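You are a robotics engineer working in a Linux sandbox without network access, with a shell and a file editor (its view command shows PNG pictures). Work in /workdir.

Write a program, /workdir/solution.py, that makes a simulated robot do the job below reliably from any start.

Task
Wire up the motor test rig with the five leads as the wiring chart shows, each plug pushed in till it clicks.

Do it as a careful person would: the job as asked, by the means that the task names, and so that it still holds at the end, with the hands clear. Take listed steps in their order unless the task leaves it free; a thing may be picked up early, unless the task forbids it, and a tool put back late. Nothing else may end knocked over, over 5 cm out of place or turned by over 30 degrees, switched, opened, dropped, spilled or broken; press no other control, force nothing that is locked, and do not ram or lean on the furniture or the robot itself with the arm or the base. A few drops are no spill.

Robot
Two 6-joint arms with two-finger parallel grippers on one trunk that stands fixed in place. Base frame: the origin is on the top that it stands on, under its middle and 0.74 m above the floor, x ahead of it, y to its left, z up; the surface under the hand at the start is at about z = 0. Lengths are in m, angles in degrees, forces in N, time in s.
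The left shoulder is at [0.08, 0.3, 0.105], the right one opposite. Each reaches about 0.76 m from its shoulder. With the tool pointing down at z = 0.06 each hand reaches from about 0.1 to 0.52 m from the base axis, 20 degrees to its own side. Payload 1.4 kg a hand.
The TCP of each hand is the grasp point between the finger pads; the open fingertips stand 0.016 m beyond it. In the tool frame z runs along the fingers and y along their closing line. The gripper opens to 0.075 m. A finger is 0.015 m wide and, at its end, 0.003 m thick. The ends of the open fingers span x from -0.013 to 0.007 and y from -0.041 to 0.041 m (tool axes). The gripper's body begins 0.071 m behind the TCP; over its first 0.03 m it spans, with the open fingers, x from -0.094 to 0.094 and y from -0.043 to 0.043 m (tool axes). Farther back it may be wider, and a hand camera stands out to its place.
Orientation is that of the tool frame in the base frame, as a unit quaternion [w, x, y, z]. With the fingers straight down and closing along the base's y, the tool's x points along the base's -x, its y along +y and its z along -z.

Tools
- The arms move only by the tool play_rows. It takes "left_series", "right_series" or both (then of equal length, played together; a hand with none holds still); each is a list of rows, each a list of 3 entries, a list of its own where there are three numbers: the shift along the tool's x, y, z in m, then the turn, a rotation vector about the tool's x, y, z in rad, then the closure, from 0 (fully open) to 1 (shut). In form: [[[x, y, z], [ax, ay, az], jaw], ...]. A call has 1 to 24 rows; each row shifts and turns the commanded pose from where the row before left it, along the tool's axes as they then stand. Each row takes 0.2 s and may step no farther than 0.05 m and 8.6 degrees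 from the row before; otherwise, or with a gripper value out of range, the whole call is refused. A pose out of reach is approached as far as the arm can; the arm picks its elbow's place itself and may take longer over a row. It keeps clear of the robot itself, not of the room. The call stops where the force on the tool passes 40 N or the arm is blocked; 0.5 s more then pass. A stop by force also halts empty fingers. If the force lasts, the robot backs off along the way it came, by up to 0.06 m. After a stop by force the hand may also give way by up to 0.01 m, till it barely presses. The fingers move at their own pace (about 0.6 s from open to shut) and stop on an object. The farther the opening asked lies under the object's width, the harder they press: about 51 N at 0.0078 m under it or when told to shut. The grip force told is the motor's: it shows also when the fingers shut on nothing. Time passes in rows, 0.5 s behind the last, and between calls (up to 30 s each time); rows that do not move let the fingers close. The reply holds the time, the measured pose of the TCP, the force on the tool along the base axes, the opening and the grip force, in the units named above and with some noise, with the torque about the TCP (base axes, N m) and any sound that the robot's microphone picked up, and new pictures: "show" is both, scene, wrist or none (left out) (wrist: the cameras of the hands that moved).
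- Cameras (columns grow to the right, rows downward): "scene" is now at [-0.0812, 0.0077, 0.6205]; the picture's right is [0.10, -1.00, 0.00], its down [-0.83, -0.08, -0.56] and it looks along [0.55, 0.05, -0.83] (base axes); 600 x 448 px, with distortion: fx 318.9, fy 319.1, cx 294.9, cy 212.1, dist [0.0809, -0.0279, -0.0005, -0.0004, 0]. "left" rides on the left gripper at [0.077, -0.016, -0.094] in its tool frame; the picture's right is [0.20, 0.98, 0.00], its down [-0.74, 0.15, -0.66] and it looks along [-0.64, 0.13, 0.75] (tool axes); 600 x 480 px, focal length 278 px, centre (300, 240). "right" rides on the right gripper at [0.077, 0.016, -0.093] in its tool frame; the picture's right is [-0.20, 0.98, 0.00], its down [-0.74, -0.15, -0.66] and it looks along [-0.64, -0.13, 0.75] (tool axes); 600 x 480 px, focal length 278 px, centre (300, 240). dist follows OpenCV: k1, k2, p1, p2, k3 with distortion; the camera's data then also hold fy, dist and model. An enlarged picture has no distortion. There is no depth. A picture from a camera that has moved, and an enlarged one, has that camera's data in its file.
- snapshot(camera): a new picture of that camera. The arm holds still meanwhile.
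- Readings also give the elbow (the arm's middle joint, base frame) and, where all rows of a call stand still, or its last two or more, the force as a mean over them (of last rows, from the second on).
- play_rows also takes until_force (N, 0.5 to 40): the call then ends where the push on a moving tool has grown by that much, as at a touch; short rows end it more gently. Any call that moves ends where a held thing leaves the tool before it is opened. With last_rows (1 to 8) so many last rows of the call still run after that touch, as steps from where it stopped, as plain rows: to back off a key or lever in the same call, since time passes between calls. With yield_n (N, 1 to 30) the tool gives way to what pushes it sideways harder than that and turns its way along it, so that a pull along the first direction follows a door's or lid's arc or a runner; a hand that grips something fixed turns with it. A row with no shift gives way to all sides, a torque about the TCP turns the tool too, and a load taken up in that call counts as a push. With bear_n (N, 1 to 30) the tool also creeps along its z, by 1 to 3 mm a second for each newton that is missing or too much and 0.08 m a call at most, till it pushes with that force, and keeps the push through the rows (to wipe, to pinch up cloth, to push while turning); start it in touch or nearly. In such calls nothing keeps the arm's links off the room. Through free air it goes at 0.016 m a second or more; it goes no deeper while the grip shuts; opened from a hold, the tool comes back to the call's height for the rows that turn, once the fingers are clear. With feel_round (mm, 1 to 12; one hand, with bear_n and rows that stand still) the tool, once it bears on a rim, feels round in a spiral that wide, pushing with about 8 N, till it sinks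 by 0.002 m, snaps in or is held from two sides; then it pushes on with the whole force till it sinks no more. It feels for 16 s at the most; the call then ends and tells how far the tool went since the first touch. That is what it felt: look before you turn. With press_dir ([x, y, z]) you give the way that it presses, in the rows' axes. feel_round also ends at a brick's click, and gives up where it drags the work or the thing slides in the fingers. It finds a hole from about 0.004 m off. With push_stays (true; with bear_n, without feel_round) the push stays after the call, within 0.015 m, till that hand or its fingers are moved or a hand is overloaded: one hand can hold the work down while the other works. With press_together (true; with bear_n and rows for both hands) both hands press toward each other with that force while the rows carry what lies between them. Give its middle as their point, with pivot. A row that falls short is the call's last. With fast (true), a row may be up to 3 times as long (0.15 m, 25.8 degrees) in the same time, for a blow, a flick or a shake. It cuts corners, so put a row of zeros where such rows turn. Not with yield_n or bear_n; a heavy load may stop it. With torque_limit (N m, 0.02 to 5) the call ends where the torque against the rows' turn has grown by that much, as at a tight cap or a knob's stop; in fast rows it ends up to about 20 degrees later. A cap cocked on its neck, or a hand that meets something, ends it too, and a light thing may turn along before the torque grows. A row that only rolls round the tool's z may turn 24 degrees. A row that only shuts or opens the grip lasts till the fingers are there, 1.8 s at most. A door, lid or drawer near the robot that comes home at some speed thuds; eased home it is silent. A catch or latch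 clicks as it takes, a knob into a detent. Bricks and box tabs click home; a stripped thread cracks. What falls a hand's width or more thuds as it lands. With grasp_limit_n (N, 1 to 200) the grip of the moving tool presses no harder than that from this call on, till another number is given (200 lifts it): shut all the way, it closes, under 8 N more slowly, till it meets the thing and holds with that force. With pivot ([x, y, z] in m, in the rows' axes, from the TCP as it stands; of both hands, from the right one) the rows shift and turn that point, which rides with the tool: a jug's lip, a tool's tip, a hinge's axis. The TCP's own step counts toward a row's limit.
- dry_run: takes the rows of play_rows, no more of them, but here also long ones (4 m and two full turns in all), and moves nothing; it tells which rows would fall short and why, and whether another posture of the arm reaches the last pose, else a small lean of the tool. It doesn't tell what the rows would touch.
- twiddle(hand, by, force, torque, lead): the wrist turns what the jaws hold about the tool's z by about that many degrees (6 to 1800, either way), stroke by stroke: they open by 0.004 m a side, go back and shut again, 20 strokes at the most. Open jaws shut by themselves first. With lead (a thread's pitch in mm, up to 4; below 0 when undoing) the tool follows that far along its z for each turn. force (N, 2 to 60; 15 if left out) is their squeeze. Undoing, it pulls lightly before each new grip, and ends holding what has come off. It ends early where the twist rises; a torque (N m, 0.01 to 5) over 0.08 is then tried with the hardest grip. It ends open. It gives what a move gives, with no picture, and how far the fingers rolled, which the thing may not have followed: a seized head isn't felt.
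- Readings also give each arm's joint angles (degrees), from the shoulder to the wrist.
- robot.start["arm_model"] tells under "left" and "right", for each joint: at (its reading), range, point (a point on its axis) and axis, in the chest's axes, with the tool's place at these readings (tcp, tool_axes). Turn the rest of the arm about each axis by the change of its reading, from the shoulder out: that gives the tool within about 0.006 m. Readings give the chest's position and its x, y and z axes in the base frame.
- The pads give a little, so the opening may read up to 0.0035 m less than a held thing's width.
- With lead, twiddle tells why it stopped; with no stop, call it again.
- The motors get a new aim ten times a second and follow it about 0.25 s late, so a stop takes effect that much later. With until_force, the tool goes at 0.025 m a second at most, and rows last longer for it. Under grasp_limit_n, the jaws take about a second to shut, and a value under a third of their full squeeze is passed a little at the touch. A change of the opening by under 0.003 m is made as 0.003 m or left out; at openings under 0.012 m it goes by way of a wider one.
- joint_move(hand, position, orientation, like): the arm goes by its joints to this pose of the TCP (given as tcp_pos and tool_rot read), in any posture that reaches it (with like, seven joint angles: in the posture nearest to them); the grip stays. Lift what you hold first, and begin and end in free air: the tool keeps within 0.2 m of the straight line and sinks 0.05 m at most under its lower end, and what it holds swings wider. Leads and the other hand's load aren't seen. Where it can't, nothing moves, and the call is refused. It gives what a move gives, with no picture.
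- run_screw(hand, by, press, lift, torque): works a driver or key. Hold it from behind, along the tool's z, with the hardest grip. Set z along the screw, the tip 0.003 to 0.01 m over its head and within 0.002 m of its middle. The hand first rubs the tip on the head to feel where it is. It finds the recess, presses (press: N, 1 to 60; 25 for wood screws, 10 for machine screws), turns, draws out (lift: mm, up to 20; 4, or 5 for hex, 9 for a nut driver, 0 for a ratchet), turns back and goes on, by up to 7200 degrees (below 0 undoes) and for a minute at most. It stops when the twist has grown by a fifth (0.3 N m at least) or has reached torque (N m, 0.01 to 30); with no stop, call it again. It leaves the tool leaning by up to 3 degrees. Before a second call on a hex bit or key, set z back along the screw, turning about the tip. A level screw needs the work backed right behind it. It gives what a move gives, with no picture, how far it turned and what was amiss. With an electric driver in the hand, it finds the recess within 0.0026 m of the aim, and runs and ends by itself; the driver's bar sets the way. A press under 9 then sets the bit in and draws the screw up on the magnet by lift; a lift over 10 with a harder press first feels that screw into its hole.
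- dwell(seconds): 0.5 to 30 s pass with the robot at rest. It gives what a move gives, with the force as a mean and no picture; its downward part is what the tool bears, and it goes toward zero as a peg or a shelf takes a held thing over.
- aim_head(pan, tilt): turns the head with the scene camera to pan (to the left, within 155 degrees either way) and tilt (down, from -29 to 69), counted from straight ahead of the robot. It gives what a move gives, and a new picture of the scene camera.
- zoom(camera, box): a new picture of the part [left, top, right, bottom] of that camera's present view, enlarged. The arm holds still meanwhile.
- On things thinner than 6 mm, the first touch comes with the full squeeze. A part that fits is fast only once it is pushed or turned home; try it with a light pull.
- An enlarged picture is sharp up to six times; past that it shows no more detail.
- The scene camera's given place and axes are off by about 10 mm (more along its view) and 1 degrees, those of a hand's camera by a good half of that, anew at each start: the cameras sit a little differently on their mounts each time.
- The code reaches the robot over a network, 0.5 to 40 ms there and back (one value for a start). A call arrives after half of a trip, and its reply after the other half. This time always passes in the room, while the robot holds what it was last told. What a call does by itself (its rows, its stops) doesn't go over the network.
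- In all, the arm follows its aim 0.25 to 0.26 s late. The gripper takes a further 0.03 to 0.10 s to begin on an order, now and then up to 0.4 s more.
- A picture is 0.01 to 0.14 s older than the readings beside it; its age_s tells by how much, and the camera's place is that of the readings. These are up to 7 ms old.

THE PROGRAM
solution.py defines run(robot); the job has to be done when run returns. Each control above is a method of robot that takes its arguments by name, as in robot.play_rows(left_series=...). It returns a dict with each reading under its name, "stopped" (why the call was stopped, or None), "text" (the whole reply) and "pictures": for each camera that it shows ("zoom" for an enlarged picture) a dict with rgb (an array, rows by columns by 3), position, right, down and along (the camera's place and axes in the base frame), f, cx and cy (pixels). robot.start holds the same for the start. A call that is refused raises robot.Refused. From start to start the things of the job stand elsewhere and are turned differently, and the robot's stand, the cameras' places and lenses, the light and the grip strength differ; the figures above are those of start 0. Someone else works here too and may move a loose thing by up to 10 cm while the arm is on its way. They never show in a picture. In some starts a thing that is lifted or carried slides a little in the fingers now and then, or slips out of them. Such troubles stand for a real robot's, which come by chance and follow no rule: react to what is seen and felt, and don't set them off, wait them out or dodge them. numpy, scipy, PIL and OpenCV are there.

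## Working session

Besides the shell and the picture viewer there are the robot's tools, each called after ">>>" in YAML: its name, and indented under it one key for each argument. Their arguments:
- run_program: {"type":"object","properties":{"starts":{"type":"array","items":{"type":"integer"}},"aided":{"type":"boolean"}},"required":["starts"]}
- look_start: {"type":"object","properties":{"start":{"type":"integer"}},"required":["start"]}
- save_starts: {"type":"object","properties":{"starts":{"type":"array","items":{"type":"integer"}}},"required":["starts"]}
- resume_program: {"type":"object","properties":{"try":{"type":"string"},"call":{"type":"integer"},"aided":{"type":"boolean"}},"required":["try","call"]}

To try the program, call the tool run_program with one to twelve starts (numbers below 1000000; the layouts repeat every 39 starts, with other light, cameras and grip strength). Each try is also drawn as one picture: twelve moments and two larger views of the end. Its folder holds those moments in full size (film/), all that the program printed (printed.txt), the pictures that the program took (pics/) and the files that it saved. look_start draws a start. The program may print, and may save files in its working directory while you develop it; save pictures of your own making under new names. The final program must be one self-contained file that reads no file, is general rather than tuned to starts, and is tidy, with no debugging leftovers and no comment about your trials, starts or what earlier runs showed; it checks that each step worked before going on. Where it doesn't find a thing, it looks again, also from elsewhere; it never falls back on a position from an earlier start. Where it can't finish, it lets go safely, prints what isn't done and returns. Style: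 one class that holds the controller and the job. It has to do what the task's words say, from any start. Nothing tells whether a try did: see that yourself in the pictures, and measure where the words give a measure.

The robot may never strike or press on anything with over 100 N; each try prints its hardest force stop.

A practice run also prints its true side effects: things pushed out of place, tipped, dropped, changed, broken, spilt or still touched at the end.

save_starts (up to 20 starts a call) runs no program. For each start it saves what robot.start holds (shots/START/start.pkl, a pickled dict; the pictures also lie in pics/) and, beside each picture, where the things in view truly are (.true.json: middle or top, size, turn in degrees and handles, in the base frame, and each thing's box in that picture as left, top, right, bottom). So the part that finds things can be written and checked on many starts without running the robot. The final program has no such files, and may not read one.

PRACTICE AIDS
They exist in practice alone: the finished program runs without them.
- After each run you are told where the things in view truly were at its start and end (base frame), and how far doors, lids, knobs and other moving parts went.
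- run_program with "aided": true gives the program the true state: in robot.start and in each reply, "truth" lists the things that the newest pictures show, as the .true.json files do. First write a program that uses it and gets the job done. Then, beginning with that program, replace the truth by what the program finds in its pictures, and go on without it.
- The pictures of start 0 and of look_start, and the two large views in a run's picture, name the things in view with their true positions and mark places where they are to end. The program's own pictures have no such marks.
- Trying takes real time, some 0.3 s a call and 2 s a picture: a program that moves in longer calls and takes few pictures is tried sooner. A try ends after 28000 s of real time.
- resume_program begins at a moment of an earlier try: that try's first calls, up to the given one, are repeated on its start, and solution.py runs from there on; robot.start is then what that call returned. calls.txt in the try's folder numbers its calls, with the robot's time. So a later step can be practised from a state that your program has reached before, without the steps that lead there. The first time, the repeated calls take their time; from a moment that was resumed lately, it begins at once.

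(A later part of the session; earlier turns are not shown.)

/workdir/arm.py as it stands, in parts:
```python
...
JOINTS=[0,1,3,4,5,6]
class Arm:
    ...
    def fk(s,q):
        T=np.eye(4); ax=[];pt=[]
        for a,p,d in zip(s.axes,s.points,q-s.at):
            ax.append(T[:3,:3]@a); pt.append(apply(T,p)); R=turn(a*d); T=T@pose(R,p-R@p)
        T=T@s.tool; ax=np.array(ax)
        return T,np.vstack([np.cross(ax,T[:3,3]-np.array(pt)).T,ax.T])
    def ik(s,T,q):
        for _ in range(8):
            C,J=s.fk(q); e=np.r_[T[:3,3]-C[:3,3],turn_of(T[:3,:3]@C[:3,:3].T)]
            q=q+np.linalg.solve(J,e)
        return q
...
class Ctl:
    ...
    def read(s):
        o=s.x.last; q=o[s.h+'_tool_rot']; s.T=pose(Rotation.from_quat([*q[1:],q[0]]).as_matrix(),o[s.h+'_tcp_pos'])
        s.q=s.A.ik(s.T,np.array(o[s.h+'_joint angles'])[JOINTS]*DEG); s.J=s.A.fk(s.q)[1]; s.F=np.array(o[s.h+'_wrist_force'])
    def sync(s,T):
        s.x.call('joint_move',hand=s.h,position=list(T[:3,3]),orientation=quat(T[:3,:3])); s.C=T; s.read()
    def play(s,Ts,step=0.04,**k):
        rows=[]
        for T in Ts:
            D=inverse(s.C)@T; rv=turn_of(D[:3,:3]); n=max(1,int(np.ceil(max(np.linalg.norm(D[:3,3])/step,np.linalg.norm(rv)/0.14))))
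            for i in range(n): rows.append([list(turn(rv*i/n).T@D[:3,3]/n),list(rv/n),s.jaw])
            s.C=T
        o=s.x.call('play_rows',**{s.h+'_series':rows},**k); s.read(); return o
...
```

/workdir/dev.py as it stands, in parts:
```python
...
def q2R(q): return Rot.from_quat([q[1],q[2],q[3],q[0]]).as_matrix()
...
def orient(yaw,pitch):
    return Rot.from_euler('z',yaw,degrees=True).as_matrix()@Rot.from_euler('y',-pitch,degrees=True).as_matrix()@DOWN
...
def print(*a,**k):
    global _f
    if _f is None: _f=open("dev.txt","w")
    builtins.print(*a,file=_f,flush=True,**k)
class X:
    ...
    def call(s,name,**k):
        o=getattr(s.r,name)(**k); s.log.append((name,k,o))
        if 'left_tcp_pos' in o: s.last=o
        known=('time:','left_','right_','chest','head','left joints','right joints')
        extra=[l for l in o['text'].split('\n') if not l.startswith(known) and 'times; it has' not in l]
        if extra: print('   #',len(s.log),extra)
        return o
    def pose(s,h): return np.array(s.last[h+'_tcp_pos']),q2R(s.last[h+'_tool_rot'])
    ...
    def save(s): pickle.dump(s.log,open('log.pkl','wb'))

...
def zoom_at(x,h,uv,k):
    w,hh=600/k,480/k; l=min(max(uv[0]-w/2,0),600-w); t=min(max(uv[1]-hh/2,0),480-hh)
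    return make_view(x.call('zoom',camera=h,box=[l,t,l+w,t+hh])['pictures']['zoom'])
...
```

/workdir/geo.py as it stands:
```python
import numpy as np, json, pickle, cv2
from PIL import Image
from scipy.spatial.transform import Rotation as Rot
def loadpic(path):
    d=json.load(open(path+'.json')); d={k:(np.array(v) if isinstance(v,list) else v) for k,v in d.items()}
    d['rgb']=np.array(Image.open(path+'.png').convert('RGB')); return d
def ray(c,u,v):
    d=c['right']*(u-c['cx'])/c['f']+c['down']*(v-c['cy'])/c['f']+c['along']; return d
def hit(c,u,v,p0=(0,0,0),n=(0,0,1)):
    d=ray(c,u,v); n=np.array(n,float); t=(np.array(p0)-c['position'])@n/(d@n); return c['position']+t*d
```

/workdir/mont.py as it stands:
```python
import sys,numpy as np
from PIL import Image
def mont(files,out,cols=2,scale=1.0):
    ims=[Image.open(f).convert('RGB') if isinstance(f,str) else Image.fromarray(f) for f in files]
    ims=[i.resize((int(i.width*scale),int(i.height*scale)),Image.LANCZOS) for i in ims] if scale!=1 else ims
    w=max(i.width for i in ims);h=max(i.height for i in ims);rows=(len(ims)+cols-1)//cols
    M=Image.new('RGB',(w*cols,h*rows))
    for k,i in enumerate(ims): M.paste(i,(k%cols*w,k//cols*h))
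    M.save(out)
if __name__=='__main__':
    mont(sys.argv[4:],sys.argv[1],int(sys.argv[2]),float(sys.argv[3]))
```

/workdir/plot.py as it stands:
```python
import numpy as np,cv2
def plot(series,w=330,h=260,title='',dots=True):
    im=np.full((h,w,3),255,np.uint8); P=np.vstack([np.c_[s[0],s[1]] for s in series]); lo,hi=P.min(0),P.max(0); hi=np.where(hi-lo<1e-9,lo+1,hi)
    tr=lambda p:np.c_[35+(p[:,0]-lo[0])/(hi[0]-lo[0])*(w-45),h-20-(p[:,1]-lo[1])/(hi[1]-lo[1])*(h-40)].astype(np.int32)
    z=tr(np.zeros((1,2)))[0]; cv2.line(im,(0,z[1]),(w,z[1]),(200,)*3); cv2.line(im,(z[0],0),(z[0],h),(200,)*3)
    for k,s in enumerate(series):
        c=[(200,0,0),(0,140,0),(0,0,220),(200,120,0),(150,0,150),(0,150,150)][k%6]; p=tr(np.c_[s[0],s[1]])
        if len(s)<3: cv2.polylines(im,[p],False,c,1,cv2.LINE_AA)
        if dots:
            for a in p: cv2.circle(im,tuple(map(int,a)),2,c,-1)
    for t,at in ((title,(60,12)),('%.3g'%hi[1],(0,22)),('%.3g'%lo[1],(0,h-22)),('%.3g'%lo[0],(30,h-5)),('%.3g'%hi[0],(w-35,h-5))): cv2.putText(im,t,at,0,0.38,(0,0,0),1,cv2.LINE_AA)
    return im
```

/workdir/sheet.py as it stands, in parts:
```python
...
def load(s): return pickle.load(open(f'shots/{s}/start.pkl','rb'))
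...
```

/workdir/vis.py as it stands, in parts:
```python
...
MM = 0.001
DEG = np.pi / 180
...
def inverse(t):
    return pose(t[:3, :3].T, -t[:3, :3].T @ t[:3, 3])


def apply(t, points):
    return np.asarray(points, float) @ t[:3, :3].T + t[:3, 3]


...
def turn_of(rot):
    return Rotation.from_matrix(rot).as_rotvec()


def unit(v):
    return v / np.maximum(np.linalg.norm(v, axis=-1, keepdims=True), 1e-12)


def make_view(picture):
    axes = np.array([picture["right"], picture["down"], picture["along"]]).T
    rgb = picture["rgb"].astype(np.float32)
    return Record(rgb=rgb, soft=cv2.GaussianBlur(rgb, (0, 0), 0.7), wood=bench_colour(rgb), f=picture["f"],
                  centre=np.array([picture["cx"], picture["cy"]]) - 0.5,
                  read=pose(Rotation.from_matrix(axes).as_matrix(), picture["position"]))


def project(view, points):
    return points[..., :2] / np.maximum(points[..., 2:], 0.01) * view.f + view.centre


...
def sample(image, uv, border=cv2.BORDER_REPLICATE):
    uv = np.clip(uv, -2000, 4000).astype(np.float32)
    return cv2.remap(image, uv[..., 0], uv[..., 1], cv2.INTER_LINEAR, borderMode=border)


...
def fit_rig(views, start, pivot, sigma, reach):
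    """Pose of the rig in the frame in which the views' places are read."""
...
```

```bash
cd /workdir; tail -32 $(ls -d runs/* | tail -1)/dev.txt
```

```text
   # 1 ['taken']
3 tip [-0.89 -0.02  0.13] ang [ 0.15 -0.21] inhand [-15.93  -4.6   24.59] 0.57 rig [-1.46  3.15 -1.05] F [-3.   2.3 -0.3]
way deg/mm [-0.09  0.17 -0.24  0.05 -0.02 -0.09] deg/N [-0.18 -0.03 -0.16 -0.77  0.45  0.02]
  push 0 2 [-0.14  0.04 -0.12 -0.02 -0.13 -0.25]
6 tip [-0.35  0.03  0.14] ang [ 0.5  -0.32] inhand [-15.9   -4.59  24.55] 0.55 rig [-1.48  2.91 -1.07] F [-3.   1.1  0. ]
  push 1 4 [-0.39  0.45 -0.81  0.42 -0.46 -0.34]
9 tip [ 0.54 -0.08  0.25] ang [ 0.74 -0.65] inhand [-16.02  -4.68  24.63] 0.62 rig [-1.37  2.77 -0.85] F [-4.4  1.5 -1.3]
  push 2 7 [-0.65  0.49 -0.89  0.29 -0.67 -0.37]
12 tip [ 1.29 -0.06  0.21] ang [ 0.99 -0.45] inhand [-15.94  -4.68  24.63] 0.61 rig [-1.48  2.66 -0.87] F [-6.9  0.6 -1.3]
  push 3 10 [-0.72  0.47 -0.89  0.21 -0.6  -0.34]
15 tip [1.4  0.02 0.23] ang [ 1.06 -0.44] inhand [-15.94  -4.62  24.64] 0.57 rig [-1.46  2.54 -0.68] F [-9.7  0.9 -2.1]
  push 4 13 [-0.82  0.94 -1.67  0.86 -0.76 -0.5 ]
18 tip [ 1.28 -0.05  0.32] ang [ 1.47 -0.58] inhand [-15.94  -4.67  24.61] 0.57 rig [-1.54  2.38 -0.67] F [-13.    1.6  -2.4]
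  push 5 16 [-0.9   1.04 -1.82  0.9  -0.77 -0.46]
21 tip [ 1.18 -0.08  0.32] ang [ 1.65 -0.65] inhand [-15.9  -4.7  24.6] 0.58 rig [-1.54  2.28 -0.57] F [-15.4   2.1  -1.8]
  push 6 19 [-0.96  1.3  -2.29  1.27 -0.75 -0.4 ]
24 tip [1.1  0.   0.36] ang [ 1.91 -0.53] inhand [-15.89  -4.64  24.6 ] 0.57 rig [-1.55  2.15 -0.43] F [-17.6   1.9  -1.8]
  push 7 22 [-1.02  1.44 -2.57  1.49 -0.83 -0.45]
27 tip [1.   0.02 0.35] ang [ 2.24 -0.5 ] inhand [-15.89  -4.62  24.61] 0.60 rig [-1.57  1.96 -0.34] F [-21.1   0.4  -2.2]
  push 8 25 [-1.13  1.41 -2.59  1.37 -0.86 -0.45]
30 tip [ 0.98 -0.01  0.38] ang [ 2.29 -0.55] inhand [-15.87  -4.64  24.56] 0.58 rig [-1.61  1.82 -0.21] F [-22.4   0.3  -1.7]
  push 8 28 [-1.27  1.52 -2.76  1.51 -0.94 -0.46]
33 tip [ 1.   -0.02  0.38] ang [ 2.37 -0.5 ] inhand [-15.91  -4.63  24.62] 0.57 rig [-1.62  1.73 -0.18] F [-25.   -0.3  -1.6]
  push 8 31 [-1.29  1.56 -2.85  1.46 -0.87 -0.38]
36 tip [ 1.   -0.04  0.39] ang [ 2.42 -0.51] inhand [-15.93  -4.63  24.66] 0.57 rig [-1.63  1.63 -0.09] F [-27.6   0.   -2.7]
  push 8 34 [-1.38  1.48 -2.73  1.27 -0.89 -0.37]
39 tip [ 0.98 -0.08  0.44] ang [ 2.42 -0.54] inhand [-15.92  -4.66  24.63] 0.57 rig [-1.64  1.52  0.01] F [-30.7   0.4  -3.3]
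   # 40 ['taken']
```

```bash
cd /workdir; cat > solution.py <<'EOF'
import sys; sys.path.insert(0,'/workdir')
from dev import *
from dev import print
from arm import *
def run(robot):
    x=X(robot); a=Ctl(x,'left',robot.start); b=Ctl(x,'right',robot.start)
    def shoot():
        o=x.call('snapshot',camera='scene'); v=make_view(o['pictures']['scene']); a.read()
        uv=project(v,apply(inverse(v.read)@a.T,[0,0,-0.03])); print(uv)
        x.call('zoom',camera='scene',box=[uv[0]-50,uv[1]-37,uv[0]+50,uv[1]+37])
        x.call('zoom',camera='scene',box=[uv[0]-100,uv[1]-100,uv[0]+100,uv[1]+50])
    x.call('aim_head',pan=0,tilt=45)
    cam=np.array(robot.start['pictures']['scene']['position'])
    for p in ([0.25,0.03,0.33],):
        d=unit(np.array(p)-cam); z=unit(np.cross(d,[0,1,0])); z*=-np.sign(z[2]); print(d,z)
        for R in (np.array([np.cross(d,z),d,z]).T,np.array([np.cross(-d,z),-d,z]).T,np.array([-d,np.cross(z,-d),z]).T):
            try: a.sync(pose(R,p))
            except Exception as e: print(e); continue
            for j in (0.85,0.5):
                a.jaw=j; a.play([a.C]*4); shoot()
    x.save()
EOF
sed -i 's/np.array(\[0.25,0.03,0.33\])/X/; s/(\[0.25,0.03,0.33\],)/([0.33,0.05,0.42],[0.28,0.05,0.3])/' solution.py
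```

```text
(no output)
```

>>> run_program:
  starts: [0]
  aided: true

```text
start 0: the program ran to its end; ended at 1 s after 7 calls; force stops 0; side effects: none; picture: runs/013_start0/film.png
truly, at the start (base frame, m): yellow lead middle [0.213, 0.294, 0.003]; yellow plug middle [0.311, 0.276, 0.006], turned -115.0 degrees; yellow plug middle [0.288, 0.229, 0.006], turned -115.0 degrees; orange lead middle [0.239, 0.114, 0.003]; orange plug middle [0.341, 0.141, 0.006], turned -83.0 degrees; orange plug middle [0.328, 0.093, 0.006], turned -87.0 degrees; white lead middle [0.252, 0.032, 0.003]; white plug middle [0.35, 0.04, 0.005], turned -101.0 degrees; white plug middle [0.344, -0.008, 0.005], turned -98.0 degrees; blue lead middle [0.233, -0.132, 0.003]; blue plug middle [0.314, -0.073, 0.006], turned -68.0 degrees; blue plug middle [0.333, -0.121, 0.006], turned -68.0 degrees; red lead middle [0.248, -0.228, 0.003]; red plug middle [0.339, -0.187, 0.006], turned -80.0 degrees; red plug middle [0.347, -0.238, 0.006], turned -80.0 degrees; scrap tray middle [0.357, -0.42, 0.015], turned -90.0 degrees
truly, at the end (base frame, m): yellow lead middle [0.213, 0.294, 0.003]; yellow plug middle [0.311, 0.276, 0.006], turned -115.0 degrees; yellow plug middle [0.288, 0.229, 0.006], turned -115.0 degrees; orange lead middle [0.239, 0.114, 0.003]; orange plug middle [0.341, 0.141, 0.006], turned -83.0 degrees; orange plug middle [0.328, 0.093, 0.006], turned -87.0 degrees; white lead middle [0.252, 0.032, 0.003]; white plug middle [0.35, 0.04, 0.005], turned -101.0 degrees; white plug middle [0.344, -0.008, 0.005], turned -98.0 degrees; blue lead middle [0.233, -0.132, 0.003]; blue plug middle [0.314, -0.073, 0.006], turned -68.0 degrees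; blue plug middle [0.333, -0.121, 0.006], turned -68.0 degrees; red lead middle [0.248, -0.228, 0.003]; red plug middle [0.339, -0.187, 0.006], turned -80.0 degrees; red plug middle [0.347, -0.238, 0.006], turned -80.0 degrees; scrap tray middle [0.357, -0.42, 0.015], turned -90.0 degrees
```

```bash
cd /workdir; d=$(ls -d runs/* | tail -1); cat $d/dev.txt | cut -c1-200; ls $d/pics | grep png | tr '\n' ' '
```

```text
[ 0.9   0.09 -0.44] [-0.44  0.   -0.9 ]
it found no way there; nothing moved
it found no way there; nothing moved
it found no way there; nothing moved
[ 0.75  0.09 -0.66] [-0.66  0.   -0.75]
it found no way there; nothing moved
it found no way there; nothing moved
it found no way there; nothing moved
000_left.png 000_right.png 000_scene.png 001_scene.png 
```

```bash
cd /workdir; cat > solution.py <<'EOF'
import sys; sys.path.insert(0,'/workdir')
from dev import *
from dev import print
from arm import *
def run(robot):
    x=X(robot); a=Ctl(x,'left',robot.start); b=Ctl(x,'right',robot.start)
    def shoot():
        o=x.call('snapshot',camera='right'); v=make_view(o['pictures']['right']); a.read()
        uv=project(v,apply(inverse(v.read)@a.T,[0,0,-0.035])); print(uv)
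        zoom_at(x,'right',uv,3.5); zoom_at(x,'right',uv,2)
    a.sync(pose(orient(0,0),(0.27,0.13,0.15)))
    b.sync(pose(orient(90,45),(0.28,-0.02,0.17)))
    for yaw in (0,-90):
        a.sync(pose(orient(yaw,0),(0.27,0.13,0.15)))
        for j in (0.85,0.5):
            a.jaw=j; a.play([a.C]*4); shoot(); x.call('snapshot',camera='left'); zoom_at(x,'left',(300,230),2.5)
    x.save()
EOF
```

```text
(no output)
```

>>> run_program:
  starts: [0]
  aided: true

```text
start 0: the program ran to its end; ended at 11 s after 28 calls; force stops 0; side effects: none; picture: runs/014_start0/film.png
truly, at the start (base frame, m): yellow lead middle [0.213, 0.294, 0.003]; yellow plug middle [0.311, 0.276, 0.006], turned -115.0 degrees; yellow plug middle [0.288, 0.229, 0.006], turned -115.0 degrees; orange lead middle [0.239, 0.114, 0.003]; orange plug middle [0.341, 0.141, 0.006], turned -83.0 degrees; orange plug middle [0.328, 0.093, 0.006], turned -87.0 degrees; white lead middle [0.252, 0.032, 0.003]; white plug middle [0.35, 0.04, 0.005], turned -101.0 degrees; white plug middle [0.344, -0.008, 0.005], turned -98.0 degrees; blue lead middle [0.233, -0.132, 0.003]; blue plug middle [0.314, -0.073, 0.006], turned -68.0 degrees; blue plug middle [0.333, -0.121, 0.006], turned -68.0 degrees; red lead middle [0.248, -0.228, 0.003]; red plug middle [0.339, -0.187, 0.006], turned -80.0 degrees; red plug middle [0.347, -0.238, 0.006], turned -80.0 degrees; scrap tray middle [0.357, -0.42, 0.015], turned -90.0 degrees
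truly, at the end (base frame, m): yellow lead middle [0.213, 0.294, 0.003]; yellow plug middle [0.311, 0.276, 0.006], turned -115.0 degrees; yellow plug middle [0.288, 0.229, 0.006], turned -115.0 degrees; orange lead middle [0.239, 0.114, 0.003]; orange plug middle [0.341, 0.141, 0.006], turned -83.0 degrees; orange plug middle [0.328, 0.093, 0.006], turned -87.0 degrees; white lead middle [0.252, 0.032, 0.003]; white plug middle [0.35, 0.04, 0.005], turned -101.0 degrees; white plug middle [0.344, -0.008, 0.005], turned -98.0 degrees; blue lead middle [0.233, -0.132, 0.003]; blue plug middle [0.314, -0.073, 0.006], turned -68.0 degrees; blue plug middle [0.333, -0.121, 0.006], turned -68.0 degrees; red lead middle [0.248, -0.228, 0.003]; red plug middle [0.339, -0.187, 0.006], turned -80.0 degrees; red plug middle [0.347, -0.238, 0.006], turned -80.0 degrees; wiring chart middle [0.595, 0.109, 0.133], turned -86.0 degrees
```

```bash
cd /workdir; d=$(ls -d runs/* | tail -1); cat $d/dev.txt | cut -c1-200; ls $d/pics | grep png | tr '\n' ' '; python3 mont.py tmp/m.png 3 0.9 $d/pics/{002,003,007,012,013,017}_zoom.png
```

```text
   # 5 ['taken']
[334.14 263.11]
   # 8 ['taken']
   # 11 ['taken']
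[334.15 263.27]
   # 14 ['taken']
   # 18 ['taken']
[334.3  260.76]
   # 21 ['taken']
   # 24 ['taken']
[334.2  260.71]
   # 27 ['taken']
000_left.png 000_right.png 000_scene.png 005_right.png 006_zoom.png 007_zoom.png 009_left.png 010_zoom.png 012_right.png 013_zoom.png 014_zoom.png 015_left.png 016_zoom.png 019_right.png 020_zoom.png 021_zoom.png 022_left.png 023_zoom.png 026_right.png 027_zoom.png 028_zoom.png 029_left.png 030_zoom.png Traceback (most recent call last):
  File "/workdir/mont.py", line 11, in <module>
    mont(sys.argv[4:],sys.argv[1],int(sys.argv[2]),float(sys.argv[3]))
    ~~~~^^^^^^^^^^^^^^^^^^^^^^^^^^^^^^^^^^^^^^^^^^^^^^^^^^^^^^^^^^^^^^
  File "/workdir/mont.py", line 4, in mont
    ims=[Image.open(f).convert('RGB') if isinstance(f,str) else Image.fromarray(f) for f in files]
         ~~~~~~~~~~^^^
    fp = builtins.open(filename, "rb")
FileNotFoundError: [Errno 2] No such file or directory: 'runs/014_start0/pics/002_zoom.png'
```

View /workdir/tmp/m.png

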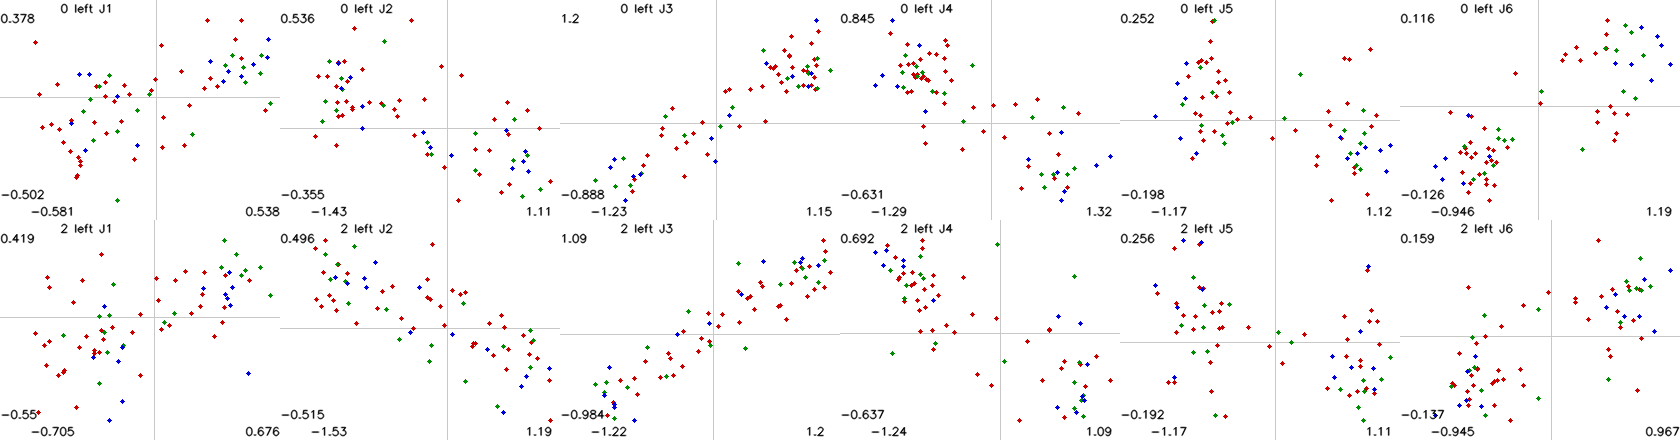

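```bash
cd /workdir; d=runs/014_start0; python3 -c "
from mont import *; import numpy as np
mont([np.clip((np.array(Image.open(f'$d/pics/{k:03d}_zoom.png').convert('RGB'))/255.)**0.6*255,0,255).astype(np.uint8) for k in (6,7,10,20,27,16)],'tmp/m.png',3,0.9)"
```

```text
(no output)
```

View /workdir/tmp/m.png

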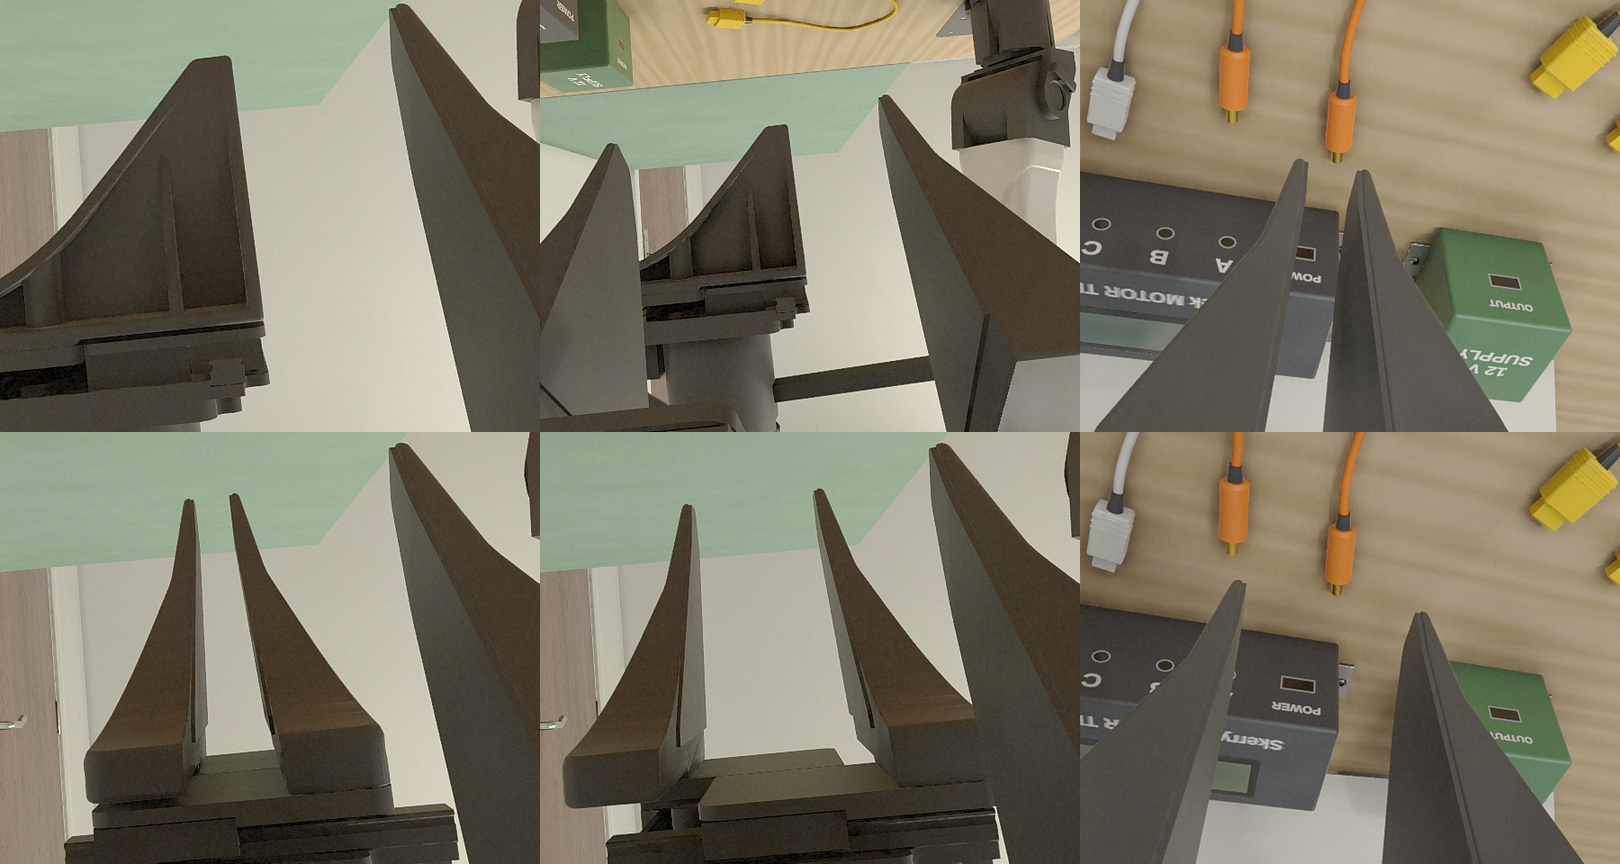

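```bash
cd /workdir; cat > t_fin.py <<'EOF'
import pickle
from dev import *
from mont import mont
import builtins
L=pickle.load(open('runs/014_start0/log.pkl','rb'))
ims=[]
for idx,ax,off in ((5,1,-0.0056),(6,1,-0.0056),(18,0,-0.0),):
    n,k,o=L[idx]; v=make_view(o['pictures']['zoom'])
    oo=[l[2] for l in L[:idx] if 'left_tcp_pos' in l[2]][-1]
    T=inverse(v.read)@pose(q2R(oo['left_tool_rot']),oo['left_tcp_pos']); builtins.print(n,inverse(T)[:3,3],oo['left_grip_width'])
    s=0.00025; a,b=np.meshgrid(np.arange(-0.11,0.05,s) if ax==1 else np.arange(-0.08,0.08,s),np.arange(-0.11,0.04,s))
    P=np.stack([a,0*a+off,b],-1) if ax==1 else np.stack([0*a+off,a,b],-1)
    im=sample(v.rgb,project(v,apply(T,P)),cv2.BORDER_CONSTANT); im=((im/255)**0.6*255).astype(np.uint8).copy()
    for g in range(0,640,40): cv2.line(im,(g,0),(g,600),(255,0,0) if abs(a[0,g])<1e-5 else (120,120,255),1)
    for g in range(0,600,40): cv2.line(im,(0,g),(640,g),(255,0,0) if abs(b[g,0])<1e-5 else (120,120,255),1)
    ims.append(im)
mont(ims,'tmp/m.png',3,0.85)
EOF
python3 t_fin.py
```

```text
zoom [ 0.01 -0.27 -0.03] 0.011
zoom [ 0.01 -0.27 -0.03] 0.011
zoom [-0.27 -0.01 -0.03] 0.011
```

View /workdir/tmp/m.png

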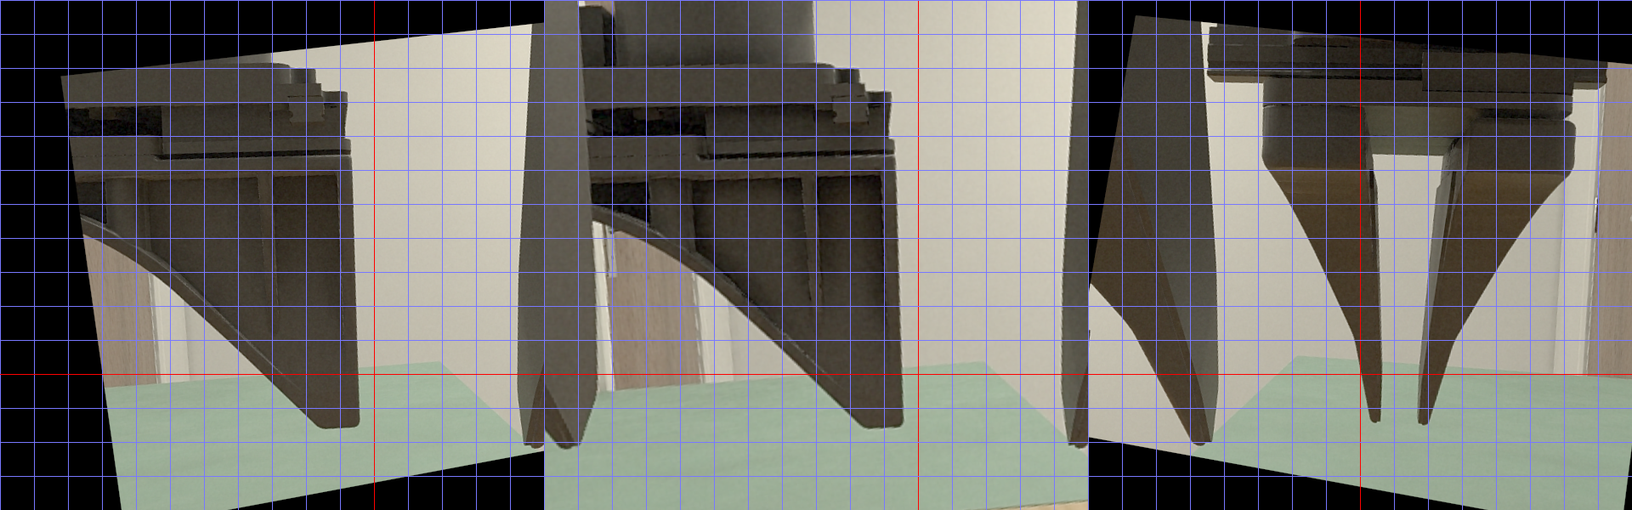

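```bash
cd /workdir; cat t_rig.py; ls runs/006_start0/pics | grep png | tr '\n' ' '; python3 mont.py tmp/m.png 6 0.45 $(ls runs/006_start0/pics/*.png | tail -n +4 | head -24)
```

```text
from vis import *
from geo import loadpic
import pickle,time,glob
np.set_printoptions(precision=2,suppress=True,linewidth=200)
res={}
for s,y0 in ((0,0.055),(2,0.055),(11,0.055),(15,0.055),(19,0.0),(23,-0.045),(28,0.055),(32,0.155)):
    P=f'runs/006_start{s}/pics/'
    vs=[make_view(loadpic(P+f'{k:03d}_zoom')) for k in (8,9,10,11)]
    t=time.time()
    r=fit_rig(vs,pose(pos=(0.39,y0,0)),np.zeros(3),np.array([.05,.05,.01,.02,.02,.1]),0.05)
    print(s,'scene',r.pose[:3,3]*1000,turn_of(r.pose[:3,:3])/DEG,r.agree,'%.2f'%(time.time()-t))
    res[s,'scene']=r
    rig=pose(turn([0,0,turn_of(r.pose[:3,:3])[2]]),[*r.pose[:2,3],0])
    for n in ('012_left','018_left','020_left','023_left','025_zoom','026_left','027_zoom','029_right','032_right','035_right','036_zoom','037_right','039_zoom'):
        fs=glob.glob(P+n[:3]+'_*.png')
        if not fs: print('missing',n); continue
        v=make_view(loadpic(fs[0][:-4])); t=time.time()
        tcp=apply(v.read,[0,-0.02,0.12])
        q=fit_rig([v],rig,apply(inverse(rig),tcp),np.array([.015,.015,.015,.07,.07,.07]),0.045)
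        if q is None: print('   ',n,None); continue
        res[s,n]=q
        if s in(0,23): print('   ',n,q.delta[:3]*1000,q.delta[3:]/DEG,q.agree,np.sqrt(np.diag(q.spread))*[1e3,1e3,1e3,57,57,57],'%.2f'%(time.time()-t))
pickle.dump(res,open('tmp/rig.pkl','wb'))
000_left.png 000_right.png 000_scene.png 003_scene.png 004_zoom.png 005_zoom.png 006_zoom.png 007_zoom.png 008_zoom.png 009_zoom.png 010_zoom.png 011_zoom.png 012_left.png 013_zoom.png 014_left.png 015_zoom.png 018_left.png 019_zoom.png 020_left.png 021_zoom.png 023_left.png 025_zoom.png 026_left.png 027_zoom.png 029_right.png 031_zoom.png 032_right.png 033_zoom.png 035_right.png 036_zoom.png 037_right.png 039_zoom.png 
```

View /workdir/tmp/m.png

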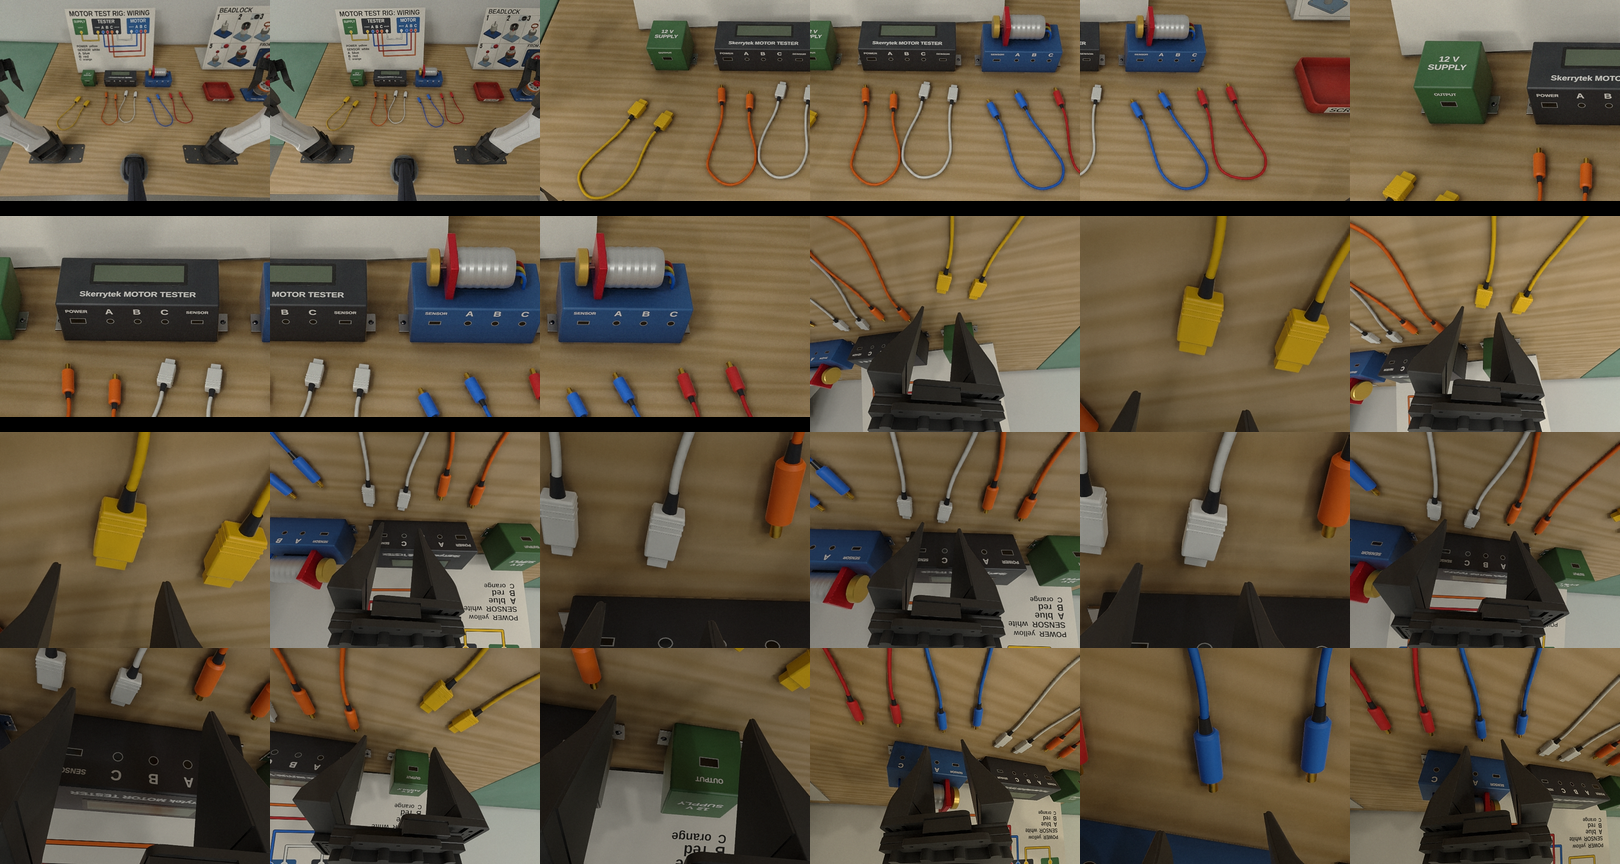

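```bash
cd /workdir; cat > t_box.py <<'EOF'
from vis import *
from geo import loadpic
from mont import mont
P='runs/006_start0/pics/'
vs=[make_view(loadpic(P+f'{k:03d}_zoom')) for k in (8,9,10,11)]
r=fit_rig(vs,pose(pos=(0.39,0.055,0)),np.zeros(3),np.array([.05,.05,.01,.02,.02,.1]),0.05)
s=0.0003; ims=[]
def grid(im):
    im=((im/255)**0.7*255).astype(np.uint8).copy()
    for g in np.arange(0,im.shape[1],0.01/s): cv2.line(im,(int(g),0),(int(g),900),(120,120,255),1)
    for g in np.arange(0,im.shape[0],0.01/s): cv2.line(im,(0,int(g)),(900,int(g)),(120,120,255),1)
    return im
for v,y0 in ((vs[0],0.21),(vs[3],-0.11)):
    y,z=np.meshgrid(np.arange(y0,y0-0.17,-s),np.arange(0.12,-0.01,-s))
    ims.append(grid(sample(v.rgb,project(v,apply(inverse(v.read)@r.pose,np.stack([0*y,y,z],-1))))))
y,xx=np.meshgrid(np.arange(-0.11,-0.28,-s),np.arange(0.12,-0.01,-s))
ims.append(grid(sample(v.rgb,project(v,apply(inverse(v.read)@r.pose,np.stack([xx,y,0*y+0.0595],-1))))))
mont(ims,'tmp/m.png',3,0.95)
EOF
python3 t_box.py
```

```text
(no output)
```

View /workdir/tmp/m.png

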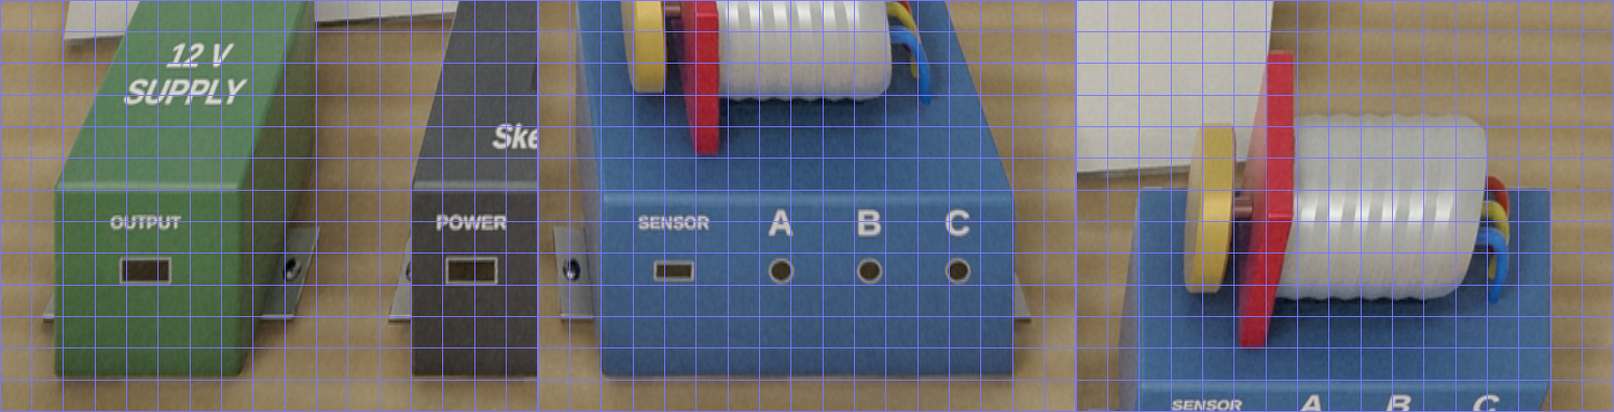

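```bash
cd /workdir
cat > t_tip.py <<'EOF'
import pickle
from vis import *
from dev import q2R
from mont import mont
ims=[]
for s in (0,2,11,15,19,23):
    st=pickle.load(open(f'shots/{s}/start.pkl','rb'))
    for h in ('left','right'):
        v=make_view(st['pictures'][h]); T=inverse(v.read)@pose(q2R(st[h+'_tool_rot']),st[h+'_tcp_pos'])
        im=((v.rgb/255)**0.7*255).astype(np.uint8).copy()
        for side in (-1,1):
            uv=project(v,apply(T,np.array([[7,side*37.5,-30],[7,side*37.5,16],[-4.5,side*37.5,16],[-30,side*37.5,-10]])*MM))
            cv2.polylines(im,[(uv*16).astype(np.int32)],False,(0,255,0),1,cv2.LINE_AA,4)
        ims.append(im[130:330,130:470]); print(s,h,np.round(inverse(T)[:3,3]*1e3,1),v.f)
mont(ims,'tmp/m.png',4,1.2)
EOF
python3 t_tip.py
```

```text
0 left [ 77.1 -16.8 -91.6] 278.4
0 right [ 77.8  15.4 -92.8] 278.4
2 left [ 77.5 -16.7 -92. ] 278.4
2 right [ 77.8  15.5 -92.8] 278.4
11 left [ 76.6 -16.7 -91.8] 278.4
11 right [ 77.4  15.5 -92.6] 278.4
15 left [ 78.  -15.5 -91.3] 278.4
15 right [ 77.3  16.3 -92.9] 278.4
19 left [ 77.9 -16.4 -92.3] 278.4
19 right [ 78.   16.  -92.8] 278.4
23 left [ 77.8 -16.4 -92.3] 278.4
23 right [ 77.7  16.4 -92.9] 278.4
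```

View /workdir/tmp/m.png

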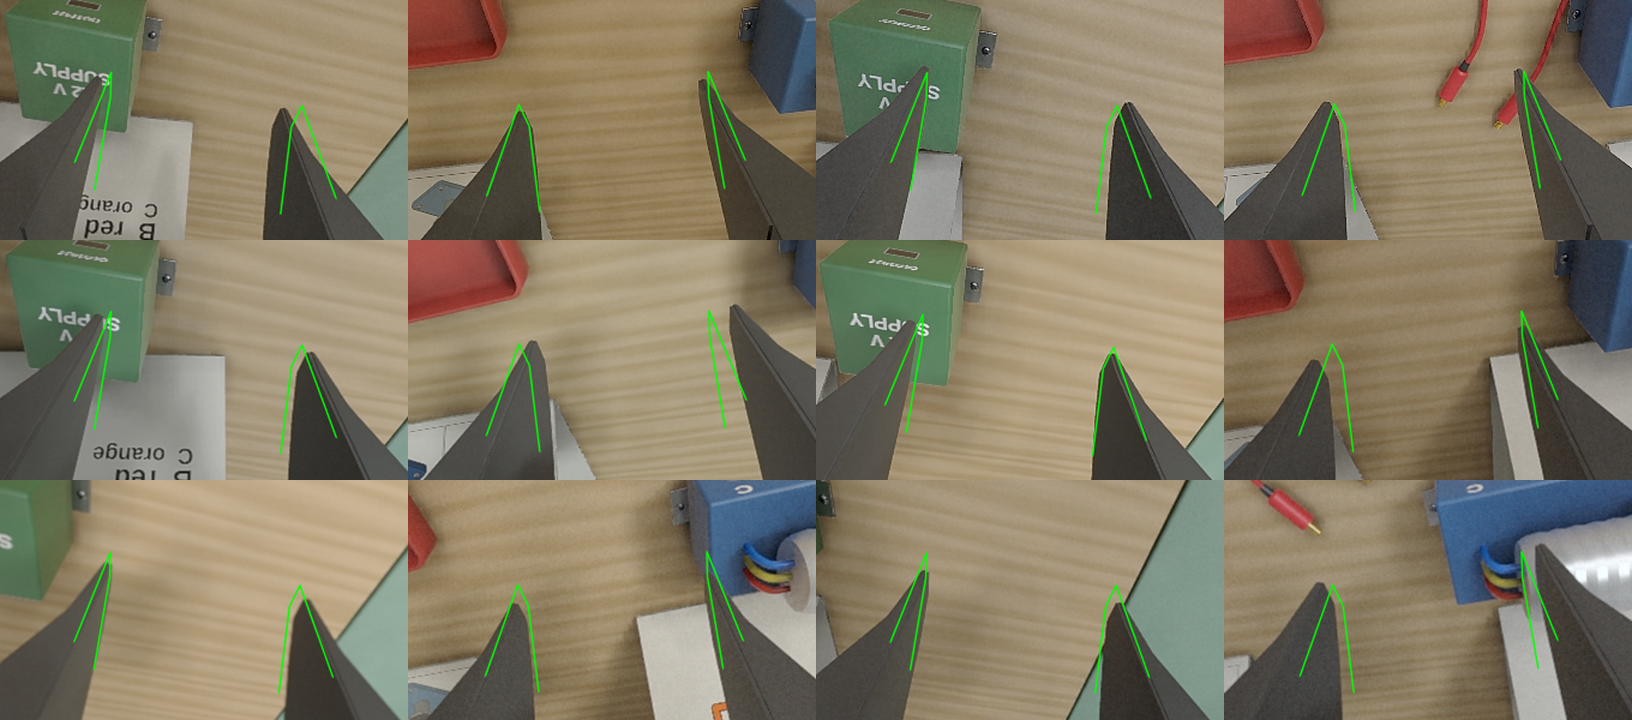

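```bash
cd /workdir; cat > solution.py <<'EOF'
import sys; sys.path.insert(0,'/workdir')
from dev import *
from dev import print
from arm import *
def run(robot):
    x=X(robot); rng=np.random.default_rng(1); data={}
    for h,y in (('left',0.06),('right',-0.11)):
        a=Ctl(x,h,robot.start); home=a.T
        a.sync(pose(orient(0,26),(0.33,y,0.12))); a.play([pose(orient(0,26),(0.345,y,0.055))])
        rig=pose(pos=(0.392,0.071,0)); Q0=a.q; D=data[h]=[]
        for i in range(120):
            if i:
                e=rng.uniform(0.1,0.7,6)*np.where(rng.random(6)<0.5+0.5*(Q0-a.q)/DEG/0.8,1,-1)*(rng.random(6)<0.6)*DEG
                c=a.q+e+np.sign(e)*BAND; c0=a.A.ik(a.C,a.q); mode=i//40
                seq=[c] if mode==0 else [c0+(c-c0)*k/4 for k in (1,2,3,4)] if mode==1 else [c,c,c,c]
                a.play([a.A.fk(k)[0] for k in seq])
            else: e=c=a.q*0
            z=zoom_at(x,h,(300,230),2)
            q=fit_rig([z],rig,apply(inverse(rig),a.T[:3,3]),np.array([.01,.01,.01,.05,.05,.05]),0.03 if i==0 else 0); rig=q.pose
            D.append(dict(e=e,c=c,q=a.q,jq=np.array(x.last[h+'_joint angles'])[JOINTS]*DEG,T=a.T,cam=z.read,rig=rig,agree=q.agree,J=a.J))
        a.play([pose(orient(0,26),(0.33,y,0.12))]); a.sync(home)
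    pickle.dump(data,open('id.pkl','wb'))
EOF
```

```text
(no output)
```

>>> run_program:
  starts: [0]
  aided: true

```text
start 0: the program ran to its end; ended at 299 s after 486 calls; force stops 0; side effects: none; picture: runs/015_start0/film.png
truly, at the start (base frame, m): yellow lead middle [0.213, 0.294, 0.003]; yellow plug middle [0.311, 0.276, 0.006], turned -115.0 degrees; yellow plug middle [0.288, 0.229, 0.006], turned -115.0 degrees; orange lead middle [0.239, 0.114, 0.003]; orange plug middle [0.341, 0.141, 0.006], turned -83.0 degrees; orange plug middle [0.328, 0.093, 0.006], turned -87.0 degrees; white lead middle [0.252, 0.032, 0.003]; white plug middle [0.35, 0.04, 0.005], turned -101.0 degrees; white plug middle [0.344, -0.008, 0.005], turned -98.0 degrees; blue lead middle [0.233, -0.132, 0.003]; blue plug middle [0.314, -0.073, 0.006], turned -68.0 degrees; blue plug middle [0.333, -0.121, 0.006], turned -68.0 degrees; red lead middle [0.248, -0.228, 0.003]; red plug middle [0.339, -0.187, 0.006], turned -80.0 degrees; red plug middle [0.347, -0.238, 0.006], turned -80.0 degrees; scrap tray middle [0.357, -0.42, 0.015], turned -90.0 degrees
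truly, at the end (base frame, m): yellow lead middle [0.213, 0.294, 0.003]; yellow plug middle [0.311, 0.276, 0.006], turned -115.0 degrees; yellow plug middle [0.288, 0.229, 0.006], turned -115.0 degrees; orange lead middle [0.239, 0.114, 0.003]; orange plug middle [0.341, 0.141, 0.006], turned -83.0 degrees; orange plug middle [0.328, 0.093, 0.006], turned -87.0 degrees; white lead middle [0.252, 0.032, 0.003]; white plug middle [0.35, 0.04, 0.005], turned -101.0 degrees; white plug middle [0.344, -0.008, 0.005], turned -98.0 degrees; blue lead middle [0.233, -0.132, 0.003]; blue plug middle [0.314, -0.073, 0.006], turned -68.0 degrees; blue plug middle [0.333, -0.121, 0.006], turned -68.0 degrees; red lead middle [0.248, -0.228, 0.003]; red plug middle [0.339, -0.187, 0.006], turned -80.0 degrees; red plug middle [0.347, -0.238, 0.006], turned -80.0 degrees; scrap tray middle [0.357, -0.42, 0.015], turned -90.0 degrees
```

```bash
cd /workdir; cat > t_id.py <<'EOF'
import pickle,glob
from arm import *
from plot import plot; from mont import mont
np.set_printoptions(precision=2,suppress=True,linewidth=200)
data=pickle.load(open(sorted(glob.glob('runs/*/id.pkl'))[-1],'rb')); ims=[]
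for h,D in data.items():
    g=lambda k:np.array([d[k] for d in D])
    q,c,e,jq=g('q')/DEG,g('c')/DEG,g('e')/DEG,g('jq')/DEG
    print(h,'ik-jq',(q-jq).mean(0),(q-jq).std(0),g('agree').mean(0))
    for j in range(6): ims.append(plot([(e[a:b,j],(q[a:b,j]-q[a-1:b-1,j]-e[a:b,j]),0) for a,b in ((1,40),(40,80),(80,120))],title=f'{h} J{j+1} miss vs e',w=280,h=220))
    # true minus read, as joint offsets
    R0=D[0]['rig']; off=[]
    for d in D:
        Tt=R0@inverse(d['rig'])@d['T']; off.append(np.linalg.solve(d['J'],np.r_[Tt[:3,3]-d['T'][:3,3],turn_of(Tt[:3,:3]@d['T'][:3,:3].T)]))
    off=np.array(off)/DEG
    tipoff=np.array([(R0@inverse(d['rig'])@d['T'])[:3,3]-d['T'][:3,3] for d in D])*1e3; print('tip off std',tipoff.std(0))
    for j in (0,4,5): ims.append(plot([((q[1:,j]-q[:-1,j]),tipoff[1:,1]-tipoff[:-1,1],0)],title=f'{h} dy_off vs dq{j+1}',w=280,h=220))
    ims.append(plot([(np.arange(120),tipoff[:,k]) for k in range(3)],title='tip off',w=280,h=220))
    ims.append(plot([(q[:,0]-q[0,0],tipoff[:,1])],title='y off vs q1',w=280,h=220))
    ims.append(plot([(q[:,4]-q[0,4],tipoff[:,1],0)],title='y off vs q5',w=280,h=220))
mont(ims,'tmp/m.png',6)
EOF
python3 t_id.py
```

```text
left ik-jq [-0.   -0.04  0.04 -0.01 -0.01 -0.01] [0.04 0.05 0.07 0.08 0.06 0.06] [0.   0.14 0.98 0.98 0.98 0.09 0.   0.   0.   0.  ]
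tip off std [0.74 0.76 0.49]
right ik-jq [ 0.02 -0.   -0.    0.02  0.    0.02] [0.04 0.05 0.06 0.06 0.06 0.06] [0.   0.   0.   0.   0.   0.   1.08 1.   1.   0.19]
tip off std [0.76 0.9  0.36]
```

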